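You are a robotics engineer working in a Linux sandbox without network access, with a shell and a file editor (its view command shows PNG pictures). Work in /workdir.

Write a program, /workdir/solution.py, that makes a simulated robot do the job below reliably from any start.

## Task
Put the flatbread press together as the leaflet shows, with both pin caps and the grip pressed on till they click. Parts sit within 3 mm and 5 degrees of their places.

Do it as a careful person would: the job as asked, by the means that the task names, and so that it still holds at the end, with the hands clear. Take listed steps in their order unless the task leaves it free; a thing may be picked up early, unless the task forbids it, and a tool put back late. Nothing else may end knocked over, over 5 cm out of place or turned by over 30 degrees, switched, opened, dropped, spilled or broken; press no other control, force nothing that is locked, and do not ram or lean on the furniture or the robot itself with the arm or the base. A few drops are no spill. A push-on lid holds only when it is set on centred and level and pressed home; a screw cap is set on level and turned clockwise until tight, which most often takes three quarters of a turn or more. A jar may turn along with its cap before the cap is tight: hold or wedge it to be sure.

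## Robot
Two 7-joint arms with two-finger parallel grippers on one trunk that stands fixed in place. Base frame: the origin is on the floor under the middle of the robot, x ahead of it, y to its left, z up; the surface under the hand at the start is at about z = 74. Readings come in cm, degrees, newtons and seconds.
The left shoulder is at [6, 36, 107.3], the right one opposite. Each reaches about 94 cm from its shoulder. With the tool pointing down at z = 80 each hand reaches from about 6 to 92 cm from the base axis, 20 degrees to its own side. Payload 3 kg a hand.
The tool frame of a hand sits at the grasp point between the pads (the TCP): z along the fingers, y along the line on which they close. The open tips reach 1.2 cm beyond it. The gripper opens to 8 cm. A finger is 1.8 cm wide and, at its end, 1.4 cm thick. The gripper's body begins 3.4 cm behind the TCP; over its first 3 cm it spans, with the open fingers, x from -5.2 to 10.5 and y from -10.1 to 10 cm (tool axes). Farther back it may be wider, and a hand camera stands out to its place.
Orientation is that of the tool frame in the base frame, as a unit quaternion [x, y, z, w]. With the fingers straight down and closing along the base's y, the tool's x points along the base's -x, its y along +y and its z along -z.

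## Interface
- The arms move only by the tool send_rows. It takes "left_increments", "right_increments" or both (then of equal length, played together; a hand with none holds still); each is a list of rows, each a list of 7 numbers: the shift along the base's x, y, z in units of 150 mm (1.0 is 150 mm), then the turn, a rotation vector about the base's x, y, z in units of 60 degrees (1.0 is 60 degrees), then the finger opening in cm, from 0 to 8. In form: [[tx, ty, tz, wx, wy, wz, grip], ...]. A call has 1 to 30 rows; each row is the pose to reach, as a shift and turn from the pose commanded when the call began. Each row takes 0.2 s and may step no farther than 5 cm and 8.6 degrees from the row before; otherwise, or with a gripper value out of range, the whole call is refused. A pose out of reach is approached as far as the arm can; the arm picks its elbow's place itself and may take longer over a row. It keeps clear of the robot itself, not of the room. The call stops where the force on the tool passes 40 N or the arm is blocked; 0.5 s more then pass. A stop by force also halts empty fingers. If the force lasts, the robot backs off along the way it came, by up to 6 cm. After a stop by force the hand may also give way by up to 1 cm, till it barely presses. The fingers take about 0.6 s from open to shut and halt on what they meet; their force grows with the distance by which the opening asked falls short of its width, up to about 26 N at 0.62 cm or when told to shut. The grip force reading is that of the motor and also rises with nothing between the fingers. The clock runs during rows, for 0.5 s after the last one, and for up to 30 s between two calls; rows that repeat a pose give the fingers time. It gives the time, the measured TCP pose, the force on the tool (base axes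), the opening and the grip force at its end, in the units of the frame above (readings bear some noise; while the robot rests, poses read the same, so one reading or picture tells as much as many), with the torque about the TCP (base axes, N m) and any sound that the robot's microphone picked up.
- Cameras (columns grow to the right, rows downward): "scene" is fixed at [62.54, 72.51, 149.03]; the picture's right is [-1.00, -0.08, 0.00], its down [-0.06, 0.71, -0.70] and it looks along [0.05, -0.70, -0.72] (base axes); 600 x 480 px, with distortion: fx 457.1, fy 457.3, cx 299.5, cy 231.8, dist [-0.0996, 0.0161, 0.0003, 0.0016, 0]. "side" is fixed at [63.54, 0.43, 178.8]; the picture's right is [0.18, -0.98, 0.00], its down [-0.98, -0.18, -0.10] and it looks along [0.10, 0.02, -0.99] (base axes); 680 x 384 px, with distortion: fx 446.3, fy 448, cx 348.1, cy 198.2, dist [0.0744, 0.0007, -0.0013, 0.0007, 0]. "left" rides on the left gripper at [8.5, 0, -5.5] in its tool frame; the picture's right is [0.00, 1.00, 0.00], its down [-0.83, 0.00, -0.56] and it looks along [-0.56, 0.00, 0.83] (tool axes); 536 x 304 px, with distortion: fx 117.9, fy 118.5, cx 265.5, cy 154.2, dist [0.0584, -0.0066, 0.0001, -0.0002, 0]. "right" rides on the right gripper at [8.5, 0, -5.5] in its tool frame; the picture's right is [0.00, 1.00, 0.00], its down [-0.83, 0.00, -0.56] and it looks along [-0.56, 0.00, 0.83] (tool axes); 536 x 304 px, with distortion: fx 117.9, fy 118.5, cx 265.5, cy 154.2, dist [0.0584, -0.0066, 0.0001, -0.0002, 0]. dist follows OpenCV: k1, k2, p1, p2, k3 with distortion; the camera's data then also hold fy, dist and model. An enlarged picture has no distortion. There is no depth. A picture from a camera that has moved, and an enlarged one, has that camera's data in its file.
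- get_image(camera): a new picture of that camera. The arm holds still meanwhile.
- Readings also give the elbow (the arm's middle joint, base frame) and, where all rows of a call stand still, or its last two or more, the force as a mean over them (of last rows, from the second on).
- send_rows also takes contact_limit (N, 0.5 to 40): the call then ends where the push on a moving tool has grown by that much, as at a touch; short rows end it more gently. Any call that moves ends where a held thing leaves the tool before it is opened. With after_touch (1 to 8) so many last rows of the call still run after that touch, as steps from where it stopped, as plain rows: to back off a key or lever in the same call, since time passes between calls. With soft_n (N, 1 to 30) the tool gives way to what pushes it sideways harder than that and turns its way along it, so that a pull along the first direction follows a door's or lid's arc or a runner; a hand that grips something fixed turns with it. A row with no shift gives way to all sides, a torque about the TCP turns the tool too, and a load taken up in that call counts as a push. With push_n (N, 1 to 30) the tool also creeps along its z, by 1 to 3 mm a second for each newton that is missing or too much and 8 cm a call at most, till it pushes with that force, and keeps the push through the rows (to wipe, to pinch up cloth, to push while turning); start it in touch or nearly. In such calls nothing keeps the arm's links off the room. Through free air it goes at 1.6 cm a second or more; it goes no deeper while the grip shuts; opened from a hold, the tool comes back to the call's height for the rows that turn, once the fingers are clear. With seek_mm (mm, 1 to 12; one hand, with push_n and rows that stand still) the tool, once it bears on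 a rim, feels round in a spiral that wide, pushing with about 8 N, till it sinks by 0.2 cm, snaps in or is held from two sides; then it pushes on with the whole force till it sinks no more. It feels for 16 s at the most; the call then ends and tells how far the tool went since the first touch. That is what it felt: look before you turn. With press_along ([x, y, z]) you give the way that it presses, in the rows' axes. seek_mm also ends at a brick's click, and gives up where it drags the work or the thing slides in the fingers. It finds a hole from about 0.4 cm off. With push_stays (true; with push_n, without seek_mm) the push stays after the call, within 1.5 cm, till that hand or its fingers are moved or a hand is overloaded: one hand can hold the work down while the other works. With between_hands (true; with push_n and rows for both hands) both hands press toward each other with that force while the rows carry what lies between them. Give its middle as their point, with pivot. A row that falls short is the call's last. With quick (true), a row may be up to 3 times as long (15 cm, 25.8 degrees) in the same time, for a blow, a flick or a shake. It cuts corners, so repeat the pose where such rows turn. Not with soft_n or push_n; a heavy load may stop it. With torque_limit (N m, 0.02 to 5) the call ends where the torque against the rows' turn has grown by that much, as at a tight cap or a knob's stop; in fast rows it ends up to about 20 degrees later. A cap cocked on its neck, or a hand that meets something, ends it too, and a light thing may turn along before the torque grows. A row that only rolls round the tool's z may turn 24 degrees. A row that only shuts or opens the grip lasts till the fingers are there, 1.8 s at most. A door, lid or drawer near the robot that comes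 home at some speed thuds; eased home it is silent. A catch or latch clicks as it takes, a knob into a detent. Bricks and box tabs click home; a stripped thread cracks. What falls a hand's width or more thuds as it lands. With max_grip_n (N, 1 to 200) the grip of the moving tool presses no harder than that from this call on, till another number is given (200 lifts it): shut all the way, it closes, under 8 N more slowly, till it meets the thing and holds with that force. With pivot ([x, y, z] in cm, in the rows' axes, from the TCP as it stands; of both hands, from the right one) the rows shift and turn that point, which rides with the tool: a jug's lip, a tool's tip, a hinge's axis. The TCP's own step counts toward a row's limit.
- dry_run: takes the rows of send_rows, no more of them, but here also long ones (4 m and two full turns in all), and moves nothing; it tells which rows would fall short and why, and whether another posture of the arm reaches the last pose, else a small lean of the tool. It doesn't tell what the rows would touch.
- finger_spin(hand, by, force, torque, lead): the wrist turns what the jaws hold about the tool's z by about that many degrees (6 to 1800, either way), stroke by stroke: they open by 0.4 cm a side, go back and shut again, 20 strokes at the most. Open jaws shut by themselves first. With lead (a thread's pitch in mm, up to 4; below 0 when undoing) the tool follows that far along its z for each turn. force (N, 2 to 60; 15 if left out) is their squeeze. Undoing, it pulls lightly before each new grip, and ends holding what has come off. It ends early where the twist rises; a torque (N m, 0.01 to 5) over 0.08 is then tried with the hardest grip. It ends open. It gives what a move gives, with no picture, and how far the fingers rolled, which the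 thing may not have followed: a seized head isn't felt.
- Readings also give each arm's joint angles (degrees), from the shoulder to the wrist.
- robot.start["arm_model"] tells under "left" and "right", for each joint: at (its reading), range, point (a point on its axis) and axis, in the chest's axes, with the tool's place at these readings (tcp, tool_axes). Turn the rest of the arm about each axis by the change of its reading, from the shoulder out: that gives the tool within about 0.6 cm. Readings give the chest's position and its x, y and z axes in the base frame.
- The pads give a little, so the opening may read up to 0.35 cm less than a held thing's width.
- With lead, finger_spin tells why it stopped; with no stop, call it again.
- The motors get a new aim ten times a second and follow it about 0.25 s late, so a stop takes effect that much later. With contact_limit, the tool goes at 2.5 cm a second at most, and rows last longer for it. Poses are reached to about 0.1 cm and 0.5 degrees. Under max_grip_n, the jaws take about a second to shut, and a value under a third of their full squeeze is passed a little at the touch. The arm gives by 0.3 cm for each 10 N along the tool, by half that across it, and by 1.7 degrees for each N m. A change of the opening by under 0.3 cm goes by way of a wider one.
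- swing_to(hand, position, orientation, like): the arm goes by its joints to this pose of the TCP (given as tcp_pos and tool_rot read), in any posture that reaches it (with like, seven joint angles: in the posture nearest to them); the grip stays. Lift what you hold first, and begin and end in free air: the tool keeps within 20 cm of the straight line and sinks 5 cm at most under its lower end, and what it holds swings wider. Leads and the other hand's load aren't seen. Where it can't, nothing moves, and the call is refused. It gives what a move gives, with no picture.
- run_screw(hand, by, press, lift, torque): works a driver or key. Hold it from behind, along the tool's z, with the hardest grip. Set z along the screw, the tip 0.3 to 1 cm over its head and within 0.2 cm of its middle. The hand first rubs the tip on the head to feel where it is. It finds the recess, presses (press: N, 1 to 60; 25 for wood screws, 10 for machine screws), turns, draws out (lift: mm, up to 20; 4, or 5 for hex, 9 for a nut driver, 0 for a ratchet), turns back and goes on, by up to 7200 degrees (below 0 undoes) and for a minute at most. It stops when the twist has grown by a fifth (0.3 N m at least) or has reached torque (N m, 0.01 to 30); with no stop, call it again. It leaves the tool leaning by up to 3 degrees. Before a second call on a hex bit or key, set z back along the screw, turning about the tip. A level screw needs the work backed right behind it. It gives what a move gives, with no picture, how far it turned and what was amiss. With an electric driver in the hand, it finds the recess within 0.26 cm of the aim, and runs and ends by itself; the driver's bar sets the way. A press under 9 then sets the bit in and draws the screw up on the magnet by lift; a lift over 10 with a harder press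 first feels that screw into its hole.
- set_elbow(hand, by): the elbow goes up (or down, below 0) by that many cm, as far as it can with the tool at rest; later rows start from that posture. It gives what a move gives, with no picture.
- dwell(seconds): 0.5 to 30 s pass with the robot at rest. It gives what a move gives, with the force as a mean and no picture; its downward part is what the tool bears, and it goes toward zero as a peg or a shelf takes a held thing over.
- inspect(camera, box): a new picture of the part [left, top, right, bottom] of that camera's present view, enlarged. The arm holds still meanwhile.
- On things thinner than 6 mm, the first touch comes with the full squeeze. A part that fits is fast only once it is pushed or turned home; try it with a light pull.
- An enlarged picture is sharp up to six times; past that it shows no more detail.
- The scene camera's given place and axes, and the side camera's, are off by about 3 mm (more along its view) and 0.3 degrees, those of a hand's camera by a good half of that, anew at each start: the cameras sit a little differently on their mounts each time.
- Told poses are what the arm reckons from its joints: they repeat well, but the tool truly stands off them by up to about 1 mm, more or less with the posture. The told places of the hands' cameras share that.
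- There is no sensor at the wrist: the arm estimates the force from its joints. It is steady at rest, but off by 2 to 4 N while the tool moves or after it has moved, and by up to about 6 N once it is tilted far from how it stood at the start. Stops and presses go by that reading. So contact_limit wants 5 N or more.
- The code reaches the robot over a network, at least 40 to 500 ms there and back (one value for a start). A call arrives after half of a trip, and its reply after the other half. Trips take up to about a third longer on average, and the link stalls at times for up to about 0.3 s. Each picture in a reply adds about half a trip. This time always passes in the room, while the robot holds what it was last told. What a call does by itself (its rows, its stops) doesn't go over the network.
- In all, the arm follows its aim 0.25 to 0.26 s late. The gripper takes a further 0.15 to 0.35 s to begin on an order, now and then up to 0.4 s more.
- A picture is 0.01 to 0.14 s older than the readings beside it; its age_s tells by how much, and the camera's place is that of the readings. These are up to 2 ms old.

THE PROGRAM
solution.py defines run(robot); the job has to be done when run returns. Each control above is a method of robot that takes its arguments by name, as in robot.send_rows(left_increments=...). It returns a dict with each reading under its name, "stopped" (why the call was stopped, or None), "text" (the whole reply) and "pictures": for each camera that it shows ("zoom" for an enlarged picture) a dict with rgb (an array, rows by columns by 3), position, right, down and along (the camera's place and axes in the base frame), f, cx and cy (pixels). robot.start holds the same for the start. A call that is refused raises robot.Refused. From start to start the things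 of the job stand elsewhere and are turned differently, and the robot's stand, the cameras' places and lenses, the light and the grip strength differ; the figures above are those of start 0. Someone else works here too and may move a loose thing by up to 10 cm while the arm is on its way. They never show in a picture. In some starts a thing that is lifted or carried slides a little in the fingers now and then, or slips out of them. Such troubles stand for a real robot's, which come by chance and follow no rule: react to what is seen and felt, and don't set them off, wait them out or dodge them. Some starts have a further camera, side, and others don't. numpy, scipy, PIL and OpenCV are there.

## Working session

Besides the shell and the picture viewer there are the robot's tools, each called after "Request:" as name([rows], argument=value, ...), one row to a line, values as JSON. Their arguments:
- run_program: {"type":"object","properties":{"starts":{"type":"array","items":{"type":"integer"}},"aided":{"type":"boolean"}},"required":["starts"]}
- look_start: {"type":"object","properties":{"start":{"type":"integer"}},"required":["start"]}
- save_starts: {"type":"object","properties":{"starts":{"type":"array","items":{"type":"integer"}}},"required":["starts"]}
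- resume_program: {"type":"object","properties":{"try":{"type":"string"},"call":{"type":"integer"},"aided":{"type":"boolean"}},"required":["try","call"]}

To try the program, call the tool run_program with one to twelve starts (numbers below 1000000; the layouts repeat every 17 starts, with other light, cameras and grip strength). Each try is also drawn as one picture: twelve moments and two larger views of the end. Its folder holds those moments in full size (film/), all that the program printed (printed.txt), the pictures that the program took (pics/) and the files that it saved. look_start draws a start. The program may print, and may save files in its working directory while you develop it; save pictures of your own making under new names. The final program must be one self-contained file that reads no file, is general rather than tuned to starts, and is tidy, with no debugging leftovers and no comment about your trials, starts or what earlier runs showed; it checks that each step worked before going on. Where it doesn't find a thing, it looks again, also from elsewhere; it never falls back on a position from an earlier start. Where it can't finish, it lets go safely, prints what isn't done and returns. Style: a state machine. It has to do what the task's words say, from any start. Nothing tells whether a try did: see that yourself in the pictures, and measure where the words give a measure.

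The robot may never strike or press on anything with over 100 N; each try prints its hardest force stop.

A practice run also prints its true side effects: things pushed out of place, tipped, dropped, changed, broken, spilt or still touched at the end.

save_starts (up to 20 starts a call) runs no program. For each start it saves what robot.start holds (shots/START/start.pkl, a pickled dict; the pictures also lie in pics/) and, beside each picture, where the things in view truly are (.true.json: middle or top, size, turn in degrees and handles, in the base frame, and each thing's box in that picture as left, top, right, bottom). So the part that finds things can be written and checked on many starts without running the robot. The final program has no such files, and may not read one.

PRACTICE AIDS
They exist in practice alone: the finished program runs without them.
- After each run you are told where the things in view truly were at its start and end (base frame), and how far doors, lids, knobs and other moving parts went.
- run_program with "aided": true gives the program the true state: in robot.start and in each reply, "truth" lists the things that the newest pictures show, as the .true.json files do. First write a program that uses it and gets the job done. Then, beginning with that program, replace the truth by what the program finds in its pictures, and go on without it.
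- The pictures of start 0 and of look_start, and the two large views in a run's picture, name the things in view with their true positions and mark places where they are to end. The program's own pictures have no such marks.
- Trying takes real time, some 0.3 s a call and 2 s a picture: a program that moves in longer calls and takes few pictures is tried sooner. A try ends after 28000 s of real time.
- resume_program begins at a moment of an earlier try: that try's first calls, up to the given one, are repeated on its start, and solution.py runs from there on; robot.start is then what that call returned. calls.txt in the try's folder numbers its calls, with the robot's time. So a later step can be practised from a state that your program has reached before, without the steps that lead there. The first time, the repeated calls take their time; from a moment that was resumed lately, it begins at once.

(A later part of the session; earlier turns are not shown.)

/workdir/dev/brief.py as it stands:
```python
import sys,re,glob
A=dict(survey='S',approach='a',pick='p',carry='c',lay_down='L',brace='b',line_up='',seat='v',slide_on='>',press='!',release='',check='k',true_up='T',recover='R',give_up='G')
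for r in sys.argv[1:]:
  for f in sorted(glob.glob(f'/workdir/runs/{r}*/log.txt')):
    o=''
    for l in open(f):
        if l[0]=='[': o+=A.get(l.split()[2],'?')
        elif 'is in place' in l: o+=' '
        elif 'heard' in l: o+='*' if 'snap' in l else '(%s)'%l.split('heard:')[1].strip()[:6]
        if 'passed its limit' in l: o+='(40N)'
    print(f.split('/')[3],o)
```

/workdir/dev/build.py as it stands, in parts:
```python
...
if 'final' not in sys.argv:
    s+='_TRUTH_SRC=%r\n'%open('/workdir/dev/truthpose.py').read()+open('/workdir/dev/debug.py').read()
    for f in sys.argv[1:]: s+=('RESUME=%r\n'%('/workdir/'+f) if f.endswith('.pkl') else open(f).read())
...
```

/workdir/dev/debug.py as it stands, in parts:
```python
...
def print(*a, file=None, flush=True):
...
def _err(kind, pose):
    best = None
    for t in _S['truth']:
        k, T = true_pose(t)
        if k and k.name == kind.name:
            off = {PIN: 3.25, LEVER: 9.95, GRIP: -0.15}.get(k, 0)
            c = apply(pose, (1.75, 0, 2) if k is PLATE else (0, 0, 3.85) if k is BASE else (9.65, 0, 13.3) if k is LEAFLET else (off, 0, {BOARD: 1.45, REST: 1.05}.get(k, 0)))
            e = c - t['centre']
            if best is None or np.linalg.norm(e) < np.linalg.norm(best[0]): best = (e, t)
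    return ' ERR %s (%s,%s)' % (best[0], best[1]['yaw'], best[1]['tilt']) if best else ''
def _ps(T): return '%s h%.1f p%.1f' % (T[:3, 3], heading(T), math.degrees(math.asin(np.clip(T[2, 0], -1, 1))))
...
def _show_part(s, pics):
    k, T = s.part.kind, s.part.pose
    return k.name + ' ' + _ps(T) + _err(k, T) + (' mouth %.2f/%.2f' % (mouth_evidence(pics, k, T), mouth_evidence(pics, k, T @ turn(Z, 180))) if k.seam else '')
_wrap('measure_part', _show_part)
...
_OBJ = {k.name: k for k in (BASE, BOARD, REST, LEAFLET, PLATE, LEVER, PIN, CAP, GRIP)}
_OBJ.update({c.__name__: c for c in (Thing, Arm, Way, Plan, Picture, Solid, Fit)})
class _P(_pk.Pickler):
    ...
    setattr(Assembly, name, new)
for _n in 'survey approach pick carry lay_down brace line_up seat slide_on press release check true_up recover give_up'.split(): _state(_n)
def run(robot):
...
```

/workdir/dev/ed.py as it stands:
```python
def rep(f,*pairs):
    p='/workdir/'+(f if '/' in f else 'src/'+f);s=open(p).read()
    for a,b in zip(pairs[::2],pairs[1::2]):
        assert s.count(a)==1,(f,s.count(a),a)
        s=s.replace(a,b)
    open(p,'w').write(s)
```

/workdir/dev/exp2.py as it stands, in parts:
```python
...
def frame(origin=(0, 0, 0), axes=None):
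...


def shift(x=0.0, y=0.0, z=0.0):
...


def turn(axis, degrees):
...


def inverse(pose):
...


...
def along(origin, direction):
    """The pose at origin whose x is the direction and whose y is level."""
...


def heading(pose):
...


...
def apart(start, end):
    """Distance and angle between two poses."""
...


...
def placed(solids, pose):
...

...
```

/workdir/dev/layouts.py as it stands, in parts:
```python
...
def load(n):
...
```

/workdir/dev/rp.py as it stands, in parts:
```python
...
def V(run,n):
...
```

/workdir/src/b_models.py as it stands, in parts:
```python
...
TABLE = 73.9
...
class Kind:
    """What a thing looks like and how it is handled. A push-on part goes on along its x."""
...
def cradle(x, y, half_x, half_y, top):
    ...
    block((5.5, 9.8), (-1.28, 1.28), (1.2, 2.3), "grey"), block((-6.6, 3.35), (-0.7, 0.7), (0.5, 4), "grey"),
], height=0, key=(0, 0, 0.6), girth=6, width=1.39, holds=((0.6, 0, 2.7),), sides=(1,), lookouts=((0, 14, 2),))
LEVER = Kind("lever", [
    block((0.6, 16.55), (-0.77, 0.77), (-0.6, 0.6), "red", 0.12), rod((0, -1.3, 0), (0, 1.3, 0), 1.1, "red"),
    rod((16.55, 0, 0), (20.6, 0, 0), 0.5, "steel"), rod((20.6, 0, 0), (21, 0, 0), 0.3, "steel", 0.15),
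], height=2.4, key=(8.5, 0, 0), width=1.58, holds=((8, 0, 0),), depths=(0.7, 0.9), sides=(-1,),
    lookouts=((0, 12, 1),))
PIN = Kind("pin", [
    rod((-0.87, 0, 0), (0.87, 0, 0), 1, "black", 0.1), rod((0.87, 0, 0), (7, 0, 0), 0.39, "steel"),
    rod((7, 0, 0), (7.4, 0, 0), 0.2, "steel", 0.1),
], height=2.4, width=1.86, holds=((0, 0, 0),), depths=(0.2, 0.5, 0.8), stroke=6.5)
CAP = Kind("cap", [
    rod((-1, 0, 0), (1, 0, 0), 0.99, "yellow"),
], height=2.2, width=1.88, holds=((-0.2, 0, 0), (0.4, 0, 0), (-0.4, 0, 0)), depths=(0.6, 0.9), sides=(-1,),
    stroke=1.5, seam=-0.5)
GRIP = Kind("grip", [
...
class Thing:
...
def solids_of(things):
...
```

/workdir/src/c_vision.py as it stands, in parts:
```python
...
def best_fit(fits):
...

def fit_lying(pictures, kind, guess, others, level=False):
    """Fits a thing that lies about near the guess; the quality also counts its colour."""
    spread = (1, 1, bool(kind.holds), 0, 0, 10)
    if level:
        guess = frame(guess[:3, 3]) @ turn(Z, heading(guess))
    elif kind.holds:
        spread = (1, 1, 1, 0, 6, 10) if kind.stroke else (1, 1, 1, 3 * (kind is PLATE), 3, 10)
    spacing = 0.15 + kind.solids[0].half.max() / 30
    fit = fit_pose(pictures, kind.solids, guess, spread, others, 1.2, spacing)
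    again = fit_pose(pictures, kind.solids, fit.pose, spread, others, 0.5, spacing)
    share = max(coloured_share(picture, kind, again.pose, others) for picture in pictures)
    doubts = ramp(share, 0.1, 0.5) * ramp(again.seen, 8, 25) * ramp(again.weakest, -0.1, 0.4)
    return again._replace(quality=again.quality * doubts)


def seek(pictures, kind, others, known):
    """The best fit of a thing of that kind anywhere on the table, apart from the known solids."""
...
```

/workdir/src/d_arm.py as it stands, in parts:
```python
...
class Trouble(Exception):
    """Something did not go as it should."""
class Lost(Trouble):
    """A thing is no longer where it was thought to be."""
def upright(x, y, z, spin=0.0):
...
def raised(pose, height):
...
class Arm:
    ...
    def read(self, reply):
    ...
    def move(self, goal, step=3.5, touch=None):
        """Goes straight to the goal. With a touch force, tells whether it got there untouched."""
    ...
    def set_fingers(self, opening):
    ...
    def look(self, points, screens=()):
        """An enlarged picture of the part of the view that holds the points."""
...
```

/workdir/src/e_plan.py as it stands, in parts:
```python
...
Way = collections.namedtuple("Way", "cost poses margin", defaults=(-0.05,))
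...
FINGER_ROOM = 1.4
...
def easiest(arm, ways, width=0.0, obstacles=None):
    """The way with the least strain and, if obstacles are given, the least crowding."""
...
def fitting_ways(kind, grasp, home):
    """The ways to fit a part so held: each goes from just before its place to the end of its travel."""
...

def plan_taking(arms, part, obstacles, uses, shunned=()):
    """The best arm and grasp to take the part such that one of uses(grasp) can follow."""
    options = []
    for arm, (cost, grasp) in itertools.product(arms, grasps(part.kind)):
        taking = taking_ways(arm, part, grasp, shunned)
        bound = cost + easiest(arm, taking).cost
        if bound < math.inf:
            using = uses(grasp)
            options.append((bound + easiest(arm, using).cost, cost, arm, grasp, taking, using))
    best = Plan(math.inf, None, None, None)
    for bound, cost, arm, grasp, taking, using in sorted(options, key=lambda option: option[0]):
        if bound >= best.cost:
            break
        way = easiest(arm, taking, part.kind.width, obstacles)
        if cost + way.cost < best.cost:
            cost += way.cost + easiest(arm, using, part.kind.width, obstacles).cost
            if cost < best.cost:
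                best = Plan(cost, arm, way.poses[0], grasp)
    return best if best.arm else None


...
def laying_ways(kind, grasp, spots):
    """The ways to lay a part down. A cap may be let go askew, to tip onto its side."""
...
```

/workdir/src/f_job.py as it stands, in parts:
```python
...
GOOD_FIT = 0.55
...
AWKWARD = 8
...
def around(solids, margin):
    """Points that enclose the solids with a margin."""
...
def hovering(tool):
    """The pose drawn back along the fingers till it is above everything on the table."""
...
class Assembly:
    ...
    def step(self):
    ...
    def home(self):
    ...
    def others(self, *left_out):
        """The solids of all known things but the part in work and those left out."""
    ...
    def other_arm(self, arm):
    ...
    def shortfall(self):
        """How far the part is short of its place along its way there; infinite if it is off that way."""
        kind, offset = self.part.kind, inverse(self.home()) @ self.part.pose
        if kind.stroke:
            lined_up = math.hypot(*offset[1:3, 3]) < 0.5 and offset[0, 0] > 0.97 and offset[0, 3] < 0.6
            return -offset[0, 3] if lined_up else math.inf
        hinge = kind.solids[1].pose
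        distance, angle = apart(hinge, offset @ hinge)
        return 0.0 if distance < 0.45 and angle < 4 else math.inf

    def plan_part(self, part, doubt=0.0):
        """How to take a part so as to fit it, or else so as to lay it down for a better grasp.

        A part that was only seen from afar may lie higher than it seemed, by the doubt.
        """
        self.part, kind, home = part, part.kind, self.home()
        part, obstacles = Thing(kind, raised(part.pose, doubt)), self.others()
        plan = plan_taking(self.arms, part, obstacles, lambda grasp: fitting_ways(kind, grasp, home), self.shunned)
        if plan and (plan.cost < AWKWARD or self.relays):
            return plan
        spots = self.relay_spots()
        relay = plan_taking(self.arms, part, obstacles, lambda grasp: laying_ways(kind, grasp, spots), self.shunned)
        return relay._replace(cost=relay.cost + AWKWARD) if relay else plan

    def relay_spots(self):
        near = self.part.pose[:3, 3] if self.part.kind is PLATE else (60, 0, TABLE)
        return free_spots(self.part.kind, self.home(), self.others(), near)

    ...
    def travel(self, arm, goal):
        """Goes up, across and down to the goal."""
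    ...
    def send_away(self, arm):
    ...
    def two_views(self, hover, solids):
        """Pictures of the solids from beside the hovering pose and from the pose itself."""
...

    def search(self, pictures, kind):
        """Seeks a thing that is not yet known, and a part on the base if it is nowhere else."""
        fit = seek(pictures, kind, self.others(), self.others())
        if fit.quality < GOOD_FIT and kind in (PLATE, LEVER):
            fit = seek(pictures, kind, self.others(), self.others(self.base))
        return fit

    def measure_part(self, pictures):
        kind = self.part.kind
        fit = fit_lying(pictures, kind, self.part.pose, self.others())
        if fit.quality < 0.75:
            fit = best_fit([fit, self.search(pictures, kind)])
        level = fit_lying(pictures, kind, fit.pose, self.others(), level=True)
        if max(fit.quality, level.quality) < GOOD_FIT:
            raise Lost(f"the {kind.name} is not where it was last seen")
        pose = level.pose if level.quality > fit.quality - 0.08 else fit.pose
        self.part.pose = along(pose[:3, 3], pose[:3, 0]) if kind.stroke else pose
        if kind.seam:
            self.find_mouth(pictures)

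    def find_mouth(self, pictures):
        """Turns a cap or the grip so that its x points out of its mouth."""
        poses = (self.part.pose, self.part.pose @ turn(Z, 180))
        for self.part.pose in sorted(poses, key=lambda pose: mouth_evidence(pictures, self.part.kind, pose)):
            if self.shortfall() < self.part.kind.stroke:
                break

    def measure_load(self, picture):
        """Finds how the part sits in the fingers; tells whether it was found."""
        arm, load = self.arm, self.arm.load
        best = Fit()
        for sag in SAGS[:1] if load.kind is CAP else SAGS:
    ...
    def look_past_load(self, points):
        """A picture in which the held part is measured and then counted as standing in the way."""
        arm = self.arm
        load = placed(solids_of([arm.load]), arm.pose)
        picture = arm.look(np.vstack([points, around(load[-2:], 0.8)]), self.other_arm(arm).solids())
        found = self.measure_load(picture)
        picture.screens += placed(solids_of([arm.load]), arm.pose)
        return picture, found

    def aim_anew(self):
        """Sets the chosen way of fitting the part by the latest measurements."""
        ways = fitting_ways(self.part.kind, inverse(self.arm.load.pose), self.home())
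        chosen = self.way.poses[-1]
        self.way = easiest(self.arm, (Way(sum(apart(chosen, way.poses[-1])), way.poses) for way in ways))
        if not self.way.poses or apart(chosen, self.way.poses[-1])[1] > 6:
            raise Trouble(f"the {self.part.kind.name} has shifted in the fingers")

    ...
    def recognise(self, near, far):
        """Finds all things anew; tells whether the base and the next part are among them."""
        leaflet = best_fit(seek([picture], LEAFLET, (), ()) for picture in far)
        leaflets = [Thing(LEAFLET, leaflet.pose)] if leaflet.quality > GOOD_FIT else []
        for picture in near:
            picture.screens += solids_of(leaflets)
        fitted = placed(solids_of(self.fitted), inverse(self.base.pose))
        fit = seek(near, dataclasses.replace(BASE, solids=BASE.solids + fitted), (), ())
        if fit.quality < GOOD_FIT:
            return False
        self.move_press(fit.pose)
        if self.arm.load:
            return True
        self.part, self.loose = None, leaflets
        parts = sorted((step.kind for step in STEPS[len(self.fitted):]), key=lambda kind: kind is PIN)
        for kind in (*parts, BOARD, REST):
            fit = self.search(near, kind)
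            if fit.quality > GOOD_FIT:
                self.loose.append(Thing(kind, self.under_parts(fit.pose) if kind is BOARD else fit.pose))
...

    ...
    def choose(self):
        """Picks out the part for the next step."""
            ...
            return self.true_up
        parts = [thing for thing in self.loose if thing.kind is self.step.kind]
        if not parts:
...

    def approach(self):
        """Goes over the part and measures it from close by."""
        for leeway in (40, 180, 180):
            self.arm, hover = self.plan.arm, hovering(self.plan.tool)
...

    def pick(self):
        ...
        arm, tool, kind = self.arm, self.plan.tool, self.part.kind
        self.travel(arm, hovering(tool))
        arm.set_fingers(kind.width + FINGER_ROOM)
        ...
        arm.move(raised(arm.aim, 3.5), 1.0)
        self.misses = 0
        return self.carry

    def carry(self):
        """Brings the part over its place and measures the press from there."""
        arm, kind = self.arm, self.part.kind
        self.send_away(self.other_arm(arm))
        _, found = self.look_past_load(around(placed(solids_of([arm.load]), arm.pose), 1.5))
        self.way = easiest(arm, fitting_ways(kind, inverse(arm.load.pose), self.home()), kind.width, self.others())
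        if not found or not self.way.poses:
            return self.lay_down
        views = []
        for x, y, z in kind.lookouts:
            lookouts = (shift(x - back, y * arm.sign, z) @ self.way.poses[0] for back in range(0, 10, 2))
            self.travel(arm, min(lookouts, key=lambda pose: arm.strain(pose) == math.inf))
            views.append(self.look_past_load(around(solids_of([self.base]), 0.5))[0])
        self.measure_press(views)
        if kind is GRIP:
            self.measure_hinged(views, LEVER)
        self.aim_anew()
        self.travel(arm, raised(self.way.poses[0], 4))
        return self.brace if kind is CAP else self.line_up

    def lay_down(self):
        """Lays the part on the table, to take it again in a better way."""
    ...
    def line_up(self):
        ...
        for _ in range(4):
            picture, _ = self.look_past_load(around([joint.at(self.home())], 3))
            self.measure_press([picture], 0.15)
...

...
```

```bash
cd /workdir && python3 - <<'E'
exec(open('dev/ed.py').read())
rep('b_models.py',"depths=(0.6, 0.9), sides=(-1,),\n","depths=(0.95,), sides=(-1,),\n",
"lookouts=((0, 14, 2),))","lookouts=((-4, 14, 2),))",
"depths=(0.2, 0.5, 0.8), stroke=6.5","depths=(0.2, 0.45, 0.65, 0.85), stroke=6.5",
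'''PIN = Kind("pin", [''','''TOPPLED_LEVER = dataclasses.replace(LEVER, solids=placed(LEVER.solids, turn(X, 90)), height=1.1, width=1.18,
                                    holds=((12, 0, 0),), depths=(0.5, 0.7, 0.9))
PIN = Kind("pin", [''')
rep('c_vision.py',
'''def fit_lying(pictures, kind, guess, others, level=False):
    """Fits a thing that lies about near the guess; the quality also counts its colour."""''',
'''def fit_lying(pictures, kind, guess, others, slope=None):
    """Fits a thing that lies near the guess, at that slope if one is given; the quality also counts its colour."""''',
'''    if level:
        guess = frame(guess[:3, 3]) @ turn(Z, heading(guess))
''','''    if slope is not None:
        guess = frame(guess[:3, 3]) @ turn(Z, heading(guess)) @ turn(Y, slope)
''')
rep('e_plan.py',
"such that one of uses(grasp) can","such that one of uses(arm, grasp) can",
"using = uses(grasp)","using = uses(arm, grasp)",
'''def plan_taking(''','''def offering_ways(arm, grasp):
    """The way to hold a toppled lever out so that the other hand can take it by its proper sides."""
    return [Way(0.0, [shift(57, 0, TABLE + 15) @ turn(X, -45 * arm.sign) @ grasp])] if grasp[0, 0] > 0 else []


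def plan_taking(''')
s=open('src/f_job.py').read()
a=s.index("        self.part, kind, home = part, part.kind, self.home()");b=s.index("    def relay_spots")
s=s[:a]+'''        def plan_for(uses):
            return plan_taking(self.arms, Thing(kind, raised(part.pose, doubt)), self.others(), uses, self.shunned)

        self.part, kind, home = part, part.kind, self.home()
        if kind is TOPPLED_LEVER:
            plan = plan_for(offering_ways)
        else:
            plan = plan_for(lambda _, grasp: fitting_ways(kind, grasp, home))
        if plan and (plan.cost < AWKWARD or self.relays):
            return plan
        spots = self.relay_spots()
        relay = plan_for(lambda _, grasp: laying_ways(kind, grasp, spots))
        return relay._replace(cost=relay.cost + AWKWARD) if relay else plan

'''+s[b:]
a=s.index("    def search(self");b=s.index("    def find_mouth")
s=s[:a]+'''    def search(self, pictures, kind):
        """Seeks a thing that is not yet known, and a part on the base if it is nowhere else."""
        fit = seek(pictures, kind, self.others(), self.others())
        if fit.quality < GOOD_FIT and kind.holds and not kind.stroke:
            fit = seek(pictures, kind, self.others(), self.others(self.base))
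        return fit

    def fit_part(self, pictures, kind, guess):
        """Fits a part as resting the way it commonly does, unless it clearly leans otherwise."""
        free = fit_lying(pictures, kind, guess, self.others())
        on_its_tip = kind is PIN and free.pose[2, 3] < TABLE + PIN.height
        resting = fit_lying(pictures, kind, free.pose, self.others(), slope=5 * on_its_tip)
        return resting if resting.quality > free.quality - 0.08 else free

    def measure_part(self, pictures):
        """Measures the part where it is thought to be, or else wherever the pictures show it."""
        kinds = (LEVER, TOPPLED_LEVER) if self.step.kind is LEVER else (self.step.kind,)
        fits = {kind: self.fit_part(pictures, kind, self.part.pose) for kind in kinds}
        if best_fit(fits.values()).quality < 0.75:
            found = self.search(pictures, self.step.kind)
            for kind in kinds if found.quality else ():
                fits[kind] = best_fit([fits[kind], self.fit_part(pictures, kind, found.pose)])
        kind = max(kinds, key=lambda each: fits[each].quality)
        pose, quality, *_ = fits[kind]
        if quality < GOOD_FIT:
            raise Lost(f"the {kind.name} is not where it was last seen")
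        self.part.kind, self.part.pose = kind, along(pose[:3, 3], pose[:3, 0]) if kind.stroke else pose
        if kind.seam:
            self.find_mouth(pictures)

'''+s[b:]
a=s.index("        for leeway in (40");b=s.index("        self.travel(arm, hovering(tool))")
s=s[:a]+'''        for _ in range(2):
            self.arm, hover = self.plan.arm, hovering(self.plan.tool)
            self.send_away(self.other_arm(self.arm))
            self.measure_part(self.two_views(hover, solids_of([self.part])))
            if not self.part.kind.seam and self.shortfall() < 3.5:
                return self.accept
            self.plan = self.plan_part(self.part)
            if not self.plan:
                raise Trouble(f"the {self.part.kind.name} lies where no hand can take it")
            if self.plan.arm is self.arm and apart(hover, hovering(self.plan.tool))[1] < 40:
                break
        return self.pick

    def pick(self):
        """Takes the part, a little higher each time the fingers also catch its cradle."""
        arm = self.arm = self.plan.arm
        tool, kind = self.plan.tool, self.part.kind
        self.send_away(self.other_arm(arm))
'''+s[b:]
open('src/f_job.py','w').write(s)
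rep('f_job.py',
'''        self.misses = 0
        return self.carry
''','''        self.misses = 0
        return self.carry

    def hand_over(self):
        """Passes a lever that was taken while it lay on its side to the other hand."""
        giver, taker = self.arm, self.other_arm(self.arm)
        way = easiest(giver, offering_ways(giver, inverse(giver.load.pose)))
        if not way.poses:
            return self.lay_down
        self.travel(giver, way.poses[0])
        self.look_at_load()
        grasp = upright(4.5, 0, LEVER.depths[0])
        tool = giver.pose @ giver.load.pose @ turn(X, 90 * giver.sign) @ grasp
        self.travel(taker, tool @ shift(z=-10))
        taker.set_fingers(LEVER.width + 2 * FINGER_ROOM)
        if taker.move(tool, 0.5, touch=8):
            taker.set_fingers(0.0)
        if abs(taker.gap - LEVER.width) > 0.25:
            raise Trouble("the other hand did not get hold of the lever")
        self.arm, self.part.kind, taker.load = taker, LEVER, Thing(LEVER, inverse(grasp))
        giver.set_fingers(LEVER.width + 2 * FINGER_ROOM)
        giver.move(giver.aim @ shift(z=-14))
        return self.carry
''',
'''        _, found = self.look_past_load(around(placed(solids_of([arm.load]), arm.pose), 1.5))
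''','''        found = self.look_at_load()
        if kind is TOPPLED_LEVER:
            return self.hand_over
''',
'''    def aim_anew(self):''','''    def look_at_load(self):
        """Measures the held part; tells whether it was found."""
        arm = self.arm
        return self.measure_load(arm.look(around(placed(solids_of([arm.load]), arm.pose), 1.5)))

    def aim_anew(self):''',
'''        found = self.measure_load(picture)
        picture.screens += placed(solids_of([arm.load]), arm.pose)
        return picture, found
''','''        self.measure_load(picture)
        picture.screens += placed(solids_of([arm.load]), arm.pose)
        return picture
''',
"0.5))[0])","0.5)))","picture, _ = self.look_past_load","picture = self.look_past_load",
"if thing.kind is self.step.kind]","if thing.kind.name == self.step.kind.name]",
"return 0.0 if distance < 0.45 and angle < 4 else","return 0.0 if kind is self.step.kind and distance < 0.45 and angle < 4 else",
'''        if fit.quality < GOOD_FIT:
            return False
''','''        unmoved = fit.quality and apart(fit.pose, self.base.pose)[0] < 2
        if fit.quality < (0.3 if unmoved else GOOD_FIT):
            return False
''')
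rep('dev/debug.py',"'survey approach pick carry","'survey approach pick hand_over carry","_OBJ.update({c.__name__","_OBJ['toppled'] = TOPPLED_LEVER\n_OBJ.update({c.__name__",
"return k.name + ' ' + _ps(T)","return k.name + ' TOPPLED' * (k is TOPPLED_LEVER) + ' ' + _ps(T)","{PIN: 3.25, LEVER: 9.95,","{PIN: 3.25, LEVER: 9.95, TOPPLED_LEVER: 9.95,")
rep('dev/brief.py',"pick='p',","pick='p',hand_over='H',")
E
cat > /tmp/t.py <<'E'
exec(open('/workdir/dev/rp.py').read())
import re
for r in sorted(glob.glob('/workdir/runs/02[23]_*')):
    out=[]
    for n in re.findall(r'part v(\d+) \S+ lever',open(r+'/log.txt').read())[:6]:
        P=[V(os.path.basename(r),m) for m in (int(n)-1,int(n))];p=P[-1];oth=solids_of(p.world)
        out.append('%s:%.2f/%.2f'%(n,*(fit_lying(P,k,p.part.pose,oth).quality for k in (LEVER,TOPPLED_LEVER))))
    print(r[-11:],*out)
E
python3 /tmp/t.py; grep -h "seek v.* lever" runs/023_start5[28]/log.txt | awk '{printf "%s ",$4}'; ls runs/023_start58/st15*
```

```text
022_start38 43:0.87/0.39 49:0.95/0.55
022_start40 39:0.67/0.20 44:0.75/0.66
022_start46 35:0.90/0.56 41:0.92/0.65
022_start47 32:0.92/0.66 38:0.93/0.79
022_start48 31:0.95/0.69 37:0.91/0.61
022_start49 32:0.88/0.54 38:0.91/0.54
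/022_start5 34:0.90/0.71 42:0.84/0.73
022_start50 34:0.92/0.54 40:0.94/0.76
023_start51 61:0.82/0.42 70:0.79/0.36 76:0.94/0.68
023_start52 43:0.94/0.68 83:0.62/0.67 85:0.66/0.30 87:0.81/0.55 89:0.73/0.89
023_start53 54:0.94/0.56 76:0.77/0.74 81:0.98/0.68
023_start54 41:0.86/0.41 49:0.85/0.48 54:0.92/0.66
023_start58 44:0.98/0.75 53:0.52/0.96 55:0.00/0.00 63:0.39/0.96 71:0.47/0.95 79:0.44/0.96
023_start60 69:0.87/0.50 78:0.91/0.58 86:0.90/0.78
q0.94 q0.95 q0.27 q0.35 q0.13 q0.14 q0.10 q0.79 q0.11 q0.17 q0.06 q0.35 q0.17 q0.90 q0.18 q0.19 q0.56 q0.21 q0.22 q0.97 q0.96 q0.82 q0.54 q0.73 q0.00 q0.09 q0.80 q0.42 q0.42 q0.82 q0.47 q0.47 q0.81 q0.49 q0.49 q0.81 q0.40 q0.40 runs/023_start58/st150_pick.pkl
runs/023_start58/st154_carry.pkl
runs/023_start58/st157_recover.pkl
```

```bash
cd /workdir; ls; wc -l src/*.py
```

```text
bak
dev
pics
runs
shots
solution.py
src
start0
   11 src/_head.py
  162 src/a_geom.py
  119 src/b_models.py
  308 src/c_vision.py
  124 src/d_arm.py
  149 src/e_plan.py
  591 src/f_job.py
 1464 total
```

```bash
cd /workdir; cat src/_head.py src/a_geom.py src/b_models.py
```

```text
"""Assembles the flatbread press: plate, pin, cap, lever, pin, cap, grip."""

import collections
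import dataclasses
import functools
import itertools
import math

import cv2
import numpy as np
from scipy.spatial.transform import Rotation
# ---------------------------------------------------------------- geometry

X, Y, Z = np.eye(3)


def frame(origin=(0, 0, 0), axes=None):
    pose = np.eye(4)
    pose[:3, 3] = origin
    if axes is not None:
        pose[:3, :3] = axes
    return pose


def shift(x=0.0, y=0.0, z=0.0):
    return frame((x, y, z))


def turn(axis, degrees):
    return frame(axes=cv2.Rodrigues(np.asarray(axis, float) * math.radians(degrees))[0])


def inverse(pose):
    return frame(-pose[:3, :3].T @ pose[:3, 3], pose[:3, :3].T)


def apply(pose, points):
    return np.asarray(points, float) @ pose[:3, :3].T + pose[:3, 3]


def unit(vector):
    return vector / np.maximum(np.linalg.norm(vector, axis=-1, keepdims=True), 1e-12)


def along(origin, direction):
    """The pose at origin whose x is the direction and whose y is level."""
    x = unit(np.asarray(direction, float))
    y = unit(np.cross(Z, x)) if abs(x[2]) < 0.999 else Y
    return frame(origin, np.column_stack([x, y, np.cross(x, y)]))


def heading(pose):
    return math.degrees(math.atan2(pose[1, 0], pose[0, 0]))


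def difference(start, end):
    """The shift and the rotation vector (degrees, base axes) from one pose to another."""
    rotation = Rotation.from_matrix(end[:3, :3] @ start[:3, :3].T)
    return end[:3, 3] - start[:3, 3], rotation.as_rotvec(degrees=True)


def apart(start, end):
    """Distance and angle between two poses."""
    offset, rotation = difference(start, end)
    return np.linalg.norm(offset), np.linalg.norm(rotation)


def nudged(pose, offset, rotation=(0, 0, 0)):
    """The pose shifted, and turned about its own origin, in base axes."""
    return frame(pose[:3, 3] + offset, turn(rotation, 1)[:3, :3] @ pose[:3, :3])


class Solid:
    """A box, or a cylinder along its own x, with slightly rounded edges."""

    def __init__(self, pose, half, is_round, colour, bevel):
        self.pose, self.half = pose, np.asarray(half, float)
        self.is_round, self.colour, self.bevel = is_round, colour, bevel

    def at(self, pose):
        return Solid(pose @ self.pose, self.half, self.is_round, self.colour, self.bevel)

    def outline(self, eye, spacing):
        """Points of the silhouette as seen from the eye, and their outward normals."""
        half = np.maximum(self.half - self.bevel, 1e-3)
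        eye = apply(inverse(self.pose), eye)
        edges = self._round_edges if self.is_round else self._box_edges
        points, tangents = (np.concatenate(a) for a in zip(*edges(eye, half, spacing)))
        normals = unit(np.cross(tangents, points - eye))
        normals *= np.sign(np.sum(normals * points, axis=1))[:, None]
        return apply(self.pose, points + self.bevel * normals), normals @ self.pose[:3, :3].T

    @staticmethod
    def _line(middle, axis, half_length, spacing):
        count = int(2 * half_length / spacing + 0.5)
        steps = ((np.arange(count) + 0.5) / max(count, 1) * 2 - 1) * half_length
        return middle + np.outer(steps, axis), np.tile(axis, (count, 1))

    def _box_edges(self, eye, half, spacing):
        yield np.zeros((0, 3)), np.zeros((0, 3))
        for i, a, b in itertools.product(range(3), (-1, 1), (-1, 1)):
            j, k = (i + 1) % 3, (i + 2) % 3
            if (a * eye[j] > half[j]) != (b * eye[k] > half[k]):
                middle = np.zeros(3)
                middle[j], middle[k] = a * half[j], b * half[k]
                yield self._line(middle, np.eye(3)[i], half[i], spacing)

    def _round_edges(self, eye, half, spacing):
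        length, radius = half[:2]
        angles = np.linspace(0, 2 * np.pi, int(2 * np.pi * self.half[1] / spacing) + 4)[:-1]
        radial = np.outer(np.cos(angles), Y) + np.outer(np.sin(angles), Z)
        for end in (-1, 1):
            rim = radial[(radial @ eye > radius) != (end * eye[0] > length)]
            yield rim * radius + end * length * X, np.cross(X, rim)
        away = math.hypot(eye[1], eye[2])
        for side in (-1, 1) if away > radius else ():
            angle = math.atan2(eye[2], eye[1]) + side * math.acos(radius / away)
            middle = radius * (math.cos(angle) * Y + math.sin(angle) * Z)
            yield self._line(middle, X, length, spacing)

    def skin(self, spacing):
        """Points spread over the surface."""
        counts = np.ceil(2 * self.half / spacing).astype(int) + (2 if self.is_round else 1)
        grid = np.stack(np.meshgrid(*(np.linspace(-1, 1, n) for n in counts)), -1).reshape(-1, 3)
        grid = grid[np.abs(grid).max(axis=1) > 0.999]
        if self.is_round:
            grid[:, 1:] = unit(grid[:, 1:]) * np.abs(grid[:, 1:]).max(axis=1, keepdims=True)
        return apply(self.pose, grid * self.half)

    def distance(self, points):
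        """Signed distance of the points from the surface."""
        local = np.abs((points - self.pose[:3, 3]) @ self.pose[:3, :3])
        if self.is_round:
            local = np.stack([local[..., 0], np.hypot(local[..., 1], local[..., 2])], -1)
        over = local - self.half[:local.shape[-1]]
        return np.linalg.norm(np.maximum(over, 0), axis=-1) + np.minimum(over.max(axis=-1), 0)

    def hit(self, eye, rays):
        """How far along each unit ray it is met; infinite for a miss."""
        eye = apply(inverse(self.pose), eye)
        rays = rays @ self.pose[:3, :3] + 1e-12
        slabs = 1 if self.is_round else 3
        middle = -eye[:slabs] / rays[:, :slabs]
        reach = self.half[:slabs] / np.abs(rays[:, :slabs])
        near, far = (middle - reach).max(axis=1), (middle + reach).min(axis=1)
        if self.is_round:
            square = np.sum(rays[:, 1:] ** 2, axis=1)
            middle = -(rays[:, 1:] @ eye[1:]) / square
            reach = middle ** 2 - (eye[1:] @ eye[1:] - self.half[1] ** 2) / square
            reach = np.sign(reach) * np.sqrt(np.abs(reach))
            near, far = np.maximum(near, middle - reach), np.minimum(far, middle + reach)
        return np.where((near < far) & (near > 0), near, np.inf)


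def block(xs, ys, zs, colour="", bevel=0.08):
    spans = np.array([xs, ys, zs], float)
    return Solid(frame(spans.mean(axis=1)), np.ptp(spans, axis=1) / 2, False, colour, bevel)


def rod(start, end, radius, colour="", bevel=0.06):
    start, end = np.array(start, float), np.array(end, float)
    half = (np.linalg.norm(end - start) / 2, radius, radius)
    return Solid(along((start + end) / 2, end - start), half, True, colour, bevel)


def placed(solids, pose):
    return [solid.at(pose) for solid in solids]


def ray_depths(solids, eye, points):
    """For each solid, how far from the eye it is met on the way toward each point."""
    rays = unit(points - eye)
    return np.array([solid.hit(eye, rays) for solid in solids])
# ---------------------------------------------------------------- the things and the hand

TABLE = 73.9
FAR_FORK, NEAR_FORK = shift(10.4, 0, 3.6), shift(-10.4, 0, 6.6)
DOWN = turn(Y, 180)


@dataclasses.dataclass(eq=False)
class Kind:
    """What a thing looks like and how it is handled. A push-on part goes on along its x."""

    name: str
    solids: list
    height: float                # of its origin over the table, as it may lie about
    key: tuple = (0, 0, 0)       # a point on the first solid, by which it is sought
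    girth: float = 0.4           # how far that solid's colour reaches round the key
    turns: float = 180           # how far either way it may be turned from the base's x
    width: float = 0.0           # the opening that the fingers read when they hold it
    holds: tuple = ()            # the points by which it may be taken
    depths: tuple = (0.0,)       # how far beyond the TCP such a point may lie
    sides: tuple = (-1, 1)       # toward which of its ends the camera may be as it is fitted
    lookouts: tuple = ((0, 0, 6),)  # from where, off its place, the camera sees past it to the press
    stroke: float = 0.0          # how far it slides on; nothing for a hinged part
    seam: float = 0.0            # where the dark line near a sleeve's closed end is


def fork(pose):
    x, z = pose[0, 3], pose[2, 3]
    return [block((x - 1.1, x + 1.1), (-2.55, 2.55), (1.8, z - 0.6), "red"),
            *(rod((x, s * 1.35, z), (x, s * 2.55, z), 1.1, "red") for s in (-1, 1))]


def cradle(x, y, half_x, half_y, top):
    return block((x - half_x, x + half_x), (y - half_y, y + half_y), (0.8, top))


BASE = Kind("base", [
    rod((0, 0, 1.8), (0, 0, 2), 7.9, "grey", 0.03), rod((0, 0, 0.9), (0, 0, 1.8), 8, "red"),
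    block((-12, 12), (-2.5, 2.5), (0.9, 1.8), "red", 0.12), *fork(FAR_FORK), *fork(NEAR_FORK),
], height=0, key=(0, 0, 2), girth=6)
BOARD = Kind("parts board", [
    block((-12.75, 12.75), (-10.5, 10.5), (0, 0.8), "wood"),
    *(cradle(x, 7.5, 0.5, 1.6, 2.9) for x in (-7, 5)),
    *(cradle(x, -2.5, 0.4, 1.2, 2.4) for x in (4.8, 10.2)),
    *(cradle(x, y, 0.6, 0.4, 2.9) for x in (-9.25, -1.75) for y in (-6.3, -1.5)),
], height=0, key=(2, 2, 0.8), girth=0, turns=90)
REST = Kind("cap rest", [
    block((-2.2, 2.2), (-6.5, 6.5), (0, 0.8), "wood"),
    *(cradle(0, y, 1.2, 0.75, 1.95) for y in (-3.5, 3.5)),
], height=0, key=(0, 0, 0.8), girth=0.8)
LEAFLET = Kind("leaflet", [
    block((0, 0.3), (-21, 21), zs, colour).at(turn(Y, 32)) for zs, colour in (((0.3, 10), "grey"), ((10, 32), ""))
], height=0, key=(0.6, 0, 1), girth=0, turns=50)
PLATE = Kind("plate", [
    rod((0, 0, 0), (0, 0, 0.6), 7.97, "grey", 0.1), rod((10.4, -1.28, 1.6), (10.4, 1.28, 1.6), 1.1, "grey"),
    block((5.5, 9.8), (-1.28, 1.28), (1.2, 2.3), "grey"), block((-6.6, 3.35), (-0.7, 0.7), (0.5, 4), "grey"),
], height=0, key=(0, 0, 0.6), girth=6, width=1.39, holds=((0.6, 0, 2.7),), sides=(1,), lookouts=((-4, 14, 2),))
LEVER = Kind("lever", [
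    block((0.6, 16.55), (-0.77, 0.77), (-0.6, 0.6), "red", 0.12), rod((0, -1.3, 0), (0, 1.3, 0), 1.1, "red"),
    rod((16.55, 0, 0), (20.6, 0, 0), 0.5, "steel"), rod((20.6, 0, 0), (21, 0, 0), 0.3, "steel", 0.15),
], height=2.4, key=(8.5, 0, 0), width=1.58, holds=((8, 0, 0),), depths=(0.7, 0.9), sides=(-1,),
    lookouts=((0, 12, 1),))
TOPPLED_LEVER = dataclasses.replace(LEVER, solids=placed(LEVER.solids, turn(X, 90)), height=1.1, width=1.18,
                                    holds=((12, 0, 0),), depths=(0.5, 0.7, 0.9))
PIN = Kind("pin", [
    rod((-0.87, 0, 0), (0.87, 0, 0), 1, "black", 0.1), rod((0.87, 0, 0), (7, 0, 0), 0.39, "steel"),
    rod((7, 0, 0), (7.4, 0, 0), 0.2, "steel", 0.1),
], height=2.4, width=1.86, holds=((0, 0, 0),), depths=(0.2, 0.45, 0.65, 0.85), stroke=6.5)
CAP = Kind("cap", [
    rod((-1, 0, 0), (1, 0, 0), 0.99, "yellow"),
], height=2.2, width=1.88, holds=((-0.2, 0, 0), (0.4, 0, 0), (-0.4, 0, 0)), depths=(0.95,), sides=(-1,),
    stroke=1.5, seam=-0.5)
GRIP = Kind("grip", [
    rod((-3.7, 0, 0), (3.6, 0, 0), 1.19, "black", 0.1), rod((-3.9, 0, 0), (-3.4, 0, 0), 1.05, "black", 0.15),
], height=2.4, width=2.3, holds=((0, 0, 0), (0.8, 0, 0)), depths=(0.2, 0.5, 0.8), stroke=4.5, seam=-1.15,
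    lookouts=((-8, 8, 8), (-8, -8, 8)))

Step = collections.namedtuple("Step", "name kind home")
PIN_HOME, CAP_HOME = turn(Z, 90) @ shift(-3.45), turn(Z, -90) @ shift(-3.6)
GRIP_HOME = shift(20.15) @ turn(Z, 180)
STEPS = (
    Step("plate", PLATE, shift(z=2)),
    Step("plate's pin", PIN, FAR_FORK @ PIN_HOME),
    Step("plate's pin cap", CAP, FAR_FORK @ CAP_HOME),
    Step("lever", LEVER, NEAR_FORK),
    Step("lever's pin", PIN, NEAR_FORK @ PIN_HOME),
    Step("lever's pin cap", CAP, NEAR_FORK @ CAP_HOME),
    Step("grip", GRIP, NEAR_FORK @ GRIP_HOME),
)


@dataclasses.dataclass(eq=False)
class Thing:
    kind: Kind
    pose: np.ndarray


def solids_of(things):
    return [solid.at(thing.pose) for thing in things for solid in thing.kind.solids]


@functools.lru_cache(maxsize=None)
def hand_solids(opening):
    """The two fingers, each in two pieces, and then the rest of a hand, in its tool frame."""
    half = opening / 2
    tips = [block((-0.9, 0.9), (s * half, s * (half + 1.4)), (-0.6, 1.2), "black") for s in (-1, 1)]
    shanks = [block((-0.9, 0.9), (-0.55, 0.55), (-3.2, 0)).at(shift(0, s * (half + 1.2), -0.4) @ turn(X, s * 20))
              for s in (-1, 1)]
    return [*tips, *shanks,
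            block((-2, 2), (-10.1, 10.1), (-6.5, -3.4)), block((-2.8, 2.8), (-10.1, 10.1), (-11, -6.5)),
            block((-5.2, -2), (-1.5, 1.5), (-8, -4.4)), rod((9, 0, -6.8), (3, 0, -9.2), 0.9),
            block((-1.2, 1.2), (-1.2, 1.2), (-1.2, 1.2)).at(shift(9.25, 0, -6.5) @ turn(Y, -34)),
            rod((0, 0, -10.6), (0, 0, -26), 4.6)]


OPEN_PADS = [solid for s in (-1, 1) for solid in (
    block((0.85, 0.9), (s * 4.25, s * 4.92), (-0.5, 0.97), "black", 0.01),
    block((-0.9, 0.85), (s * 3.9, s * 4.8), (-0.9, 0.85)))]
MOUNT = shift(8.5, 0, -5.49) @ turn(Y, -34.216) @ turn(Z, 90)
```

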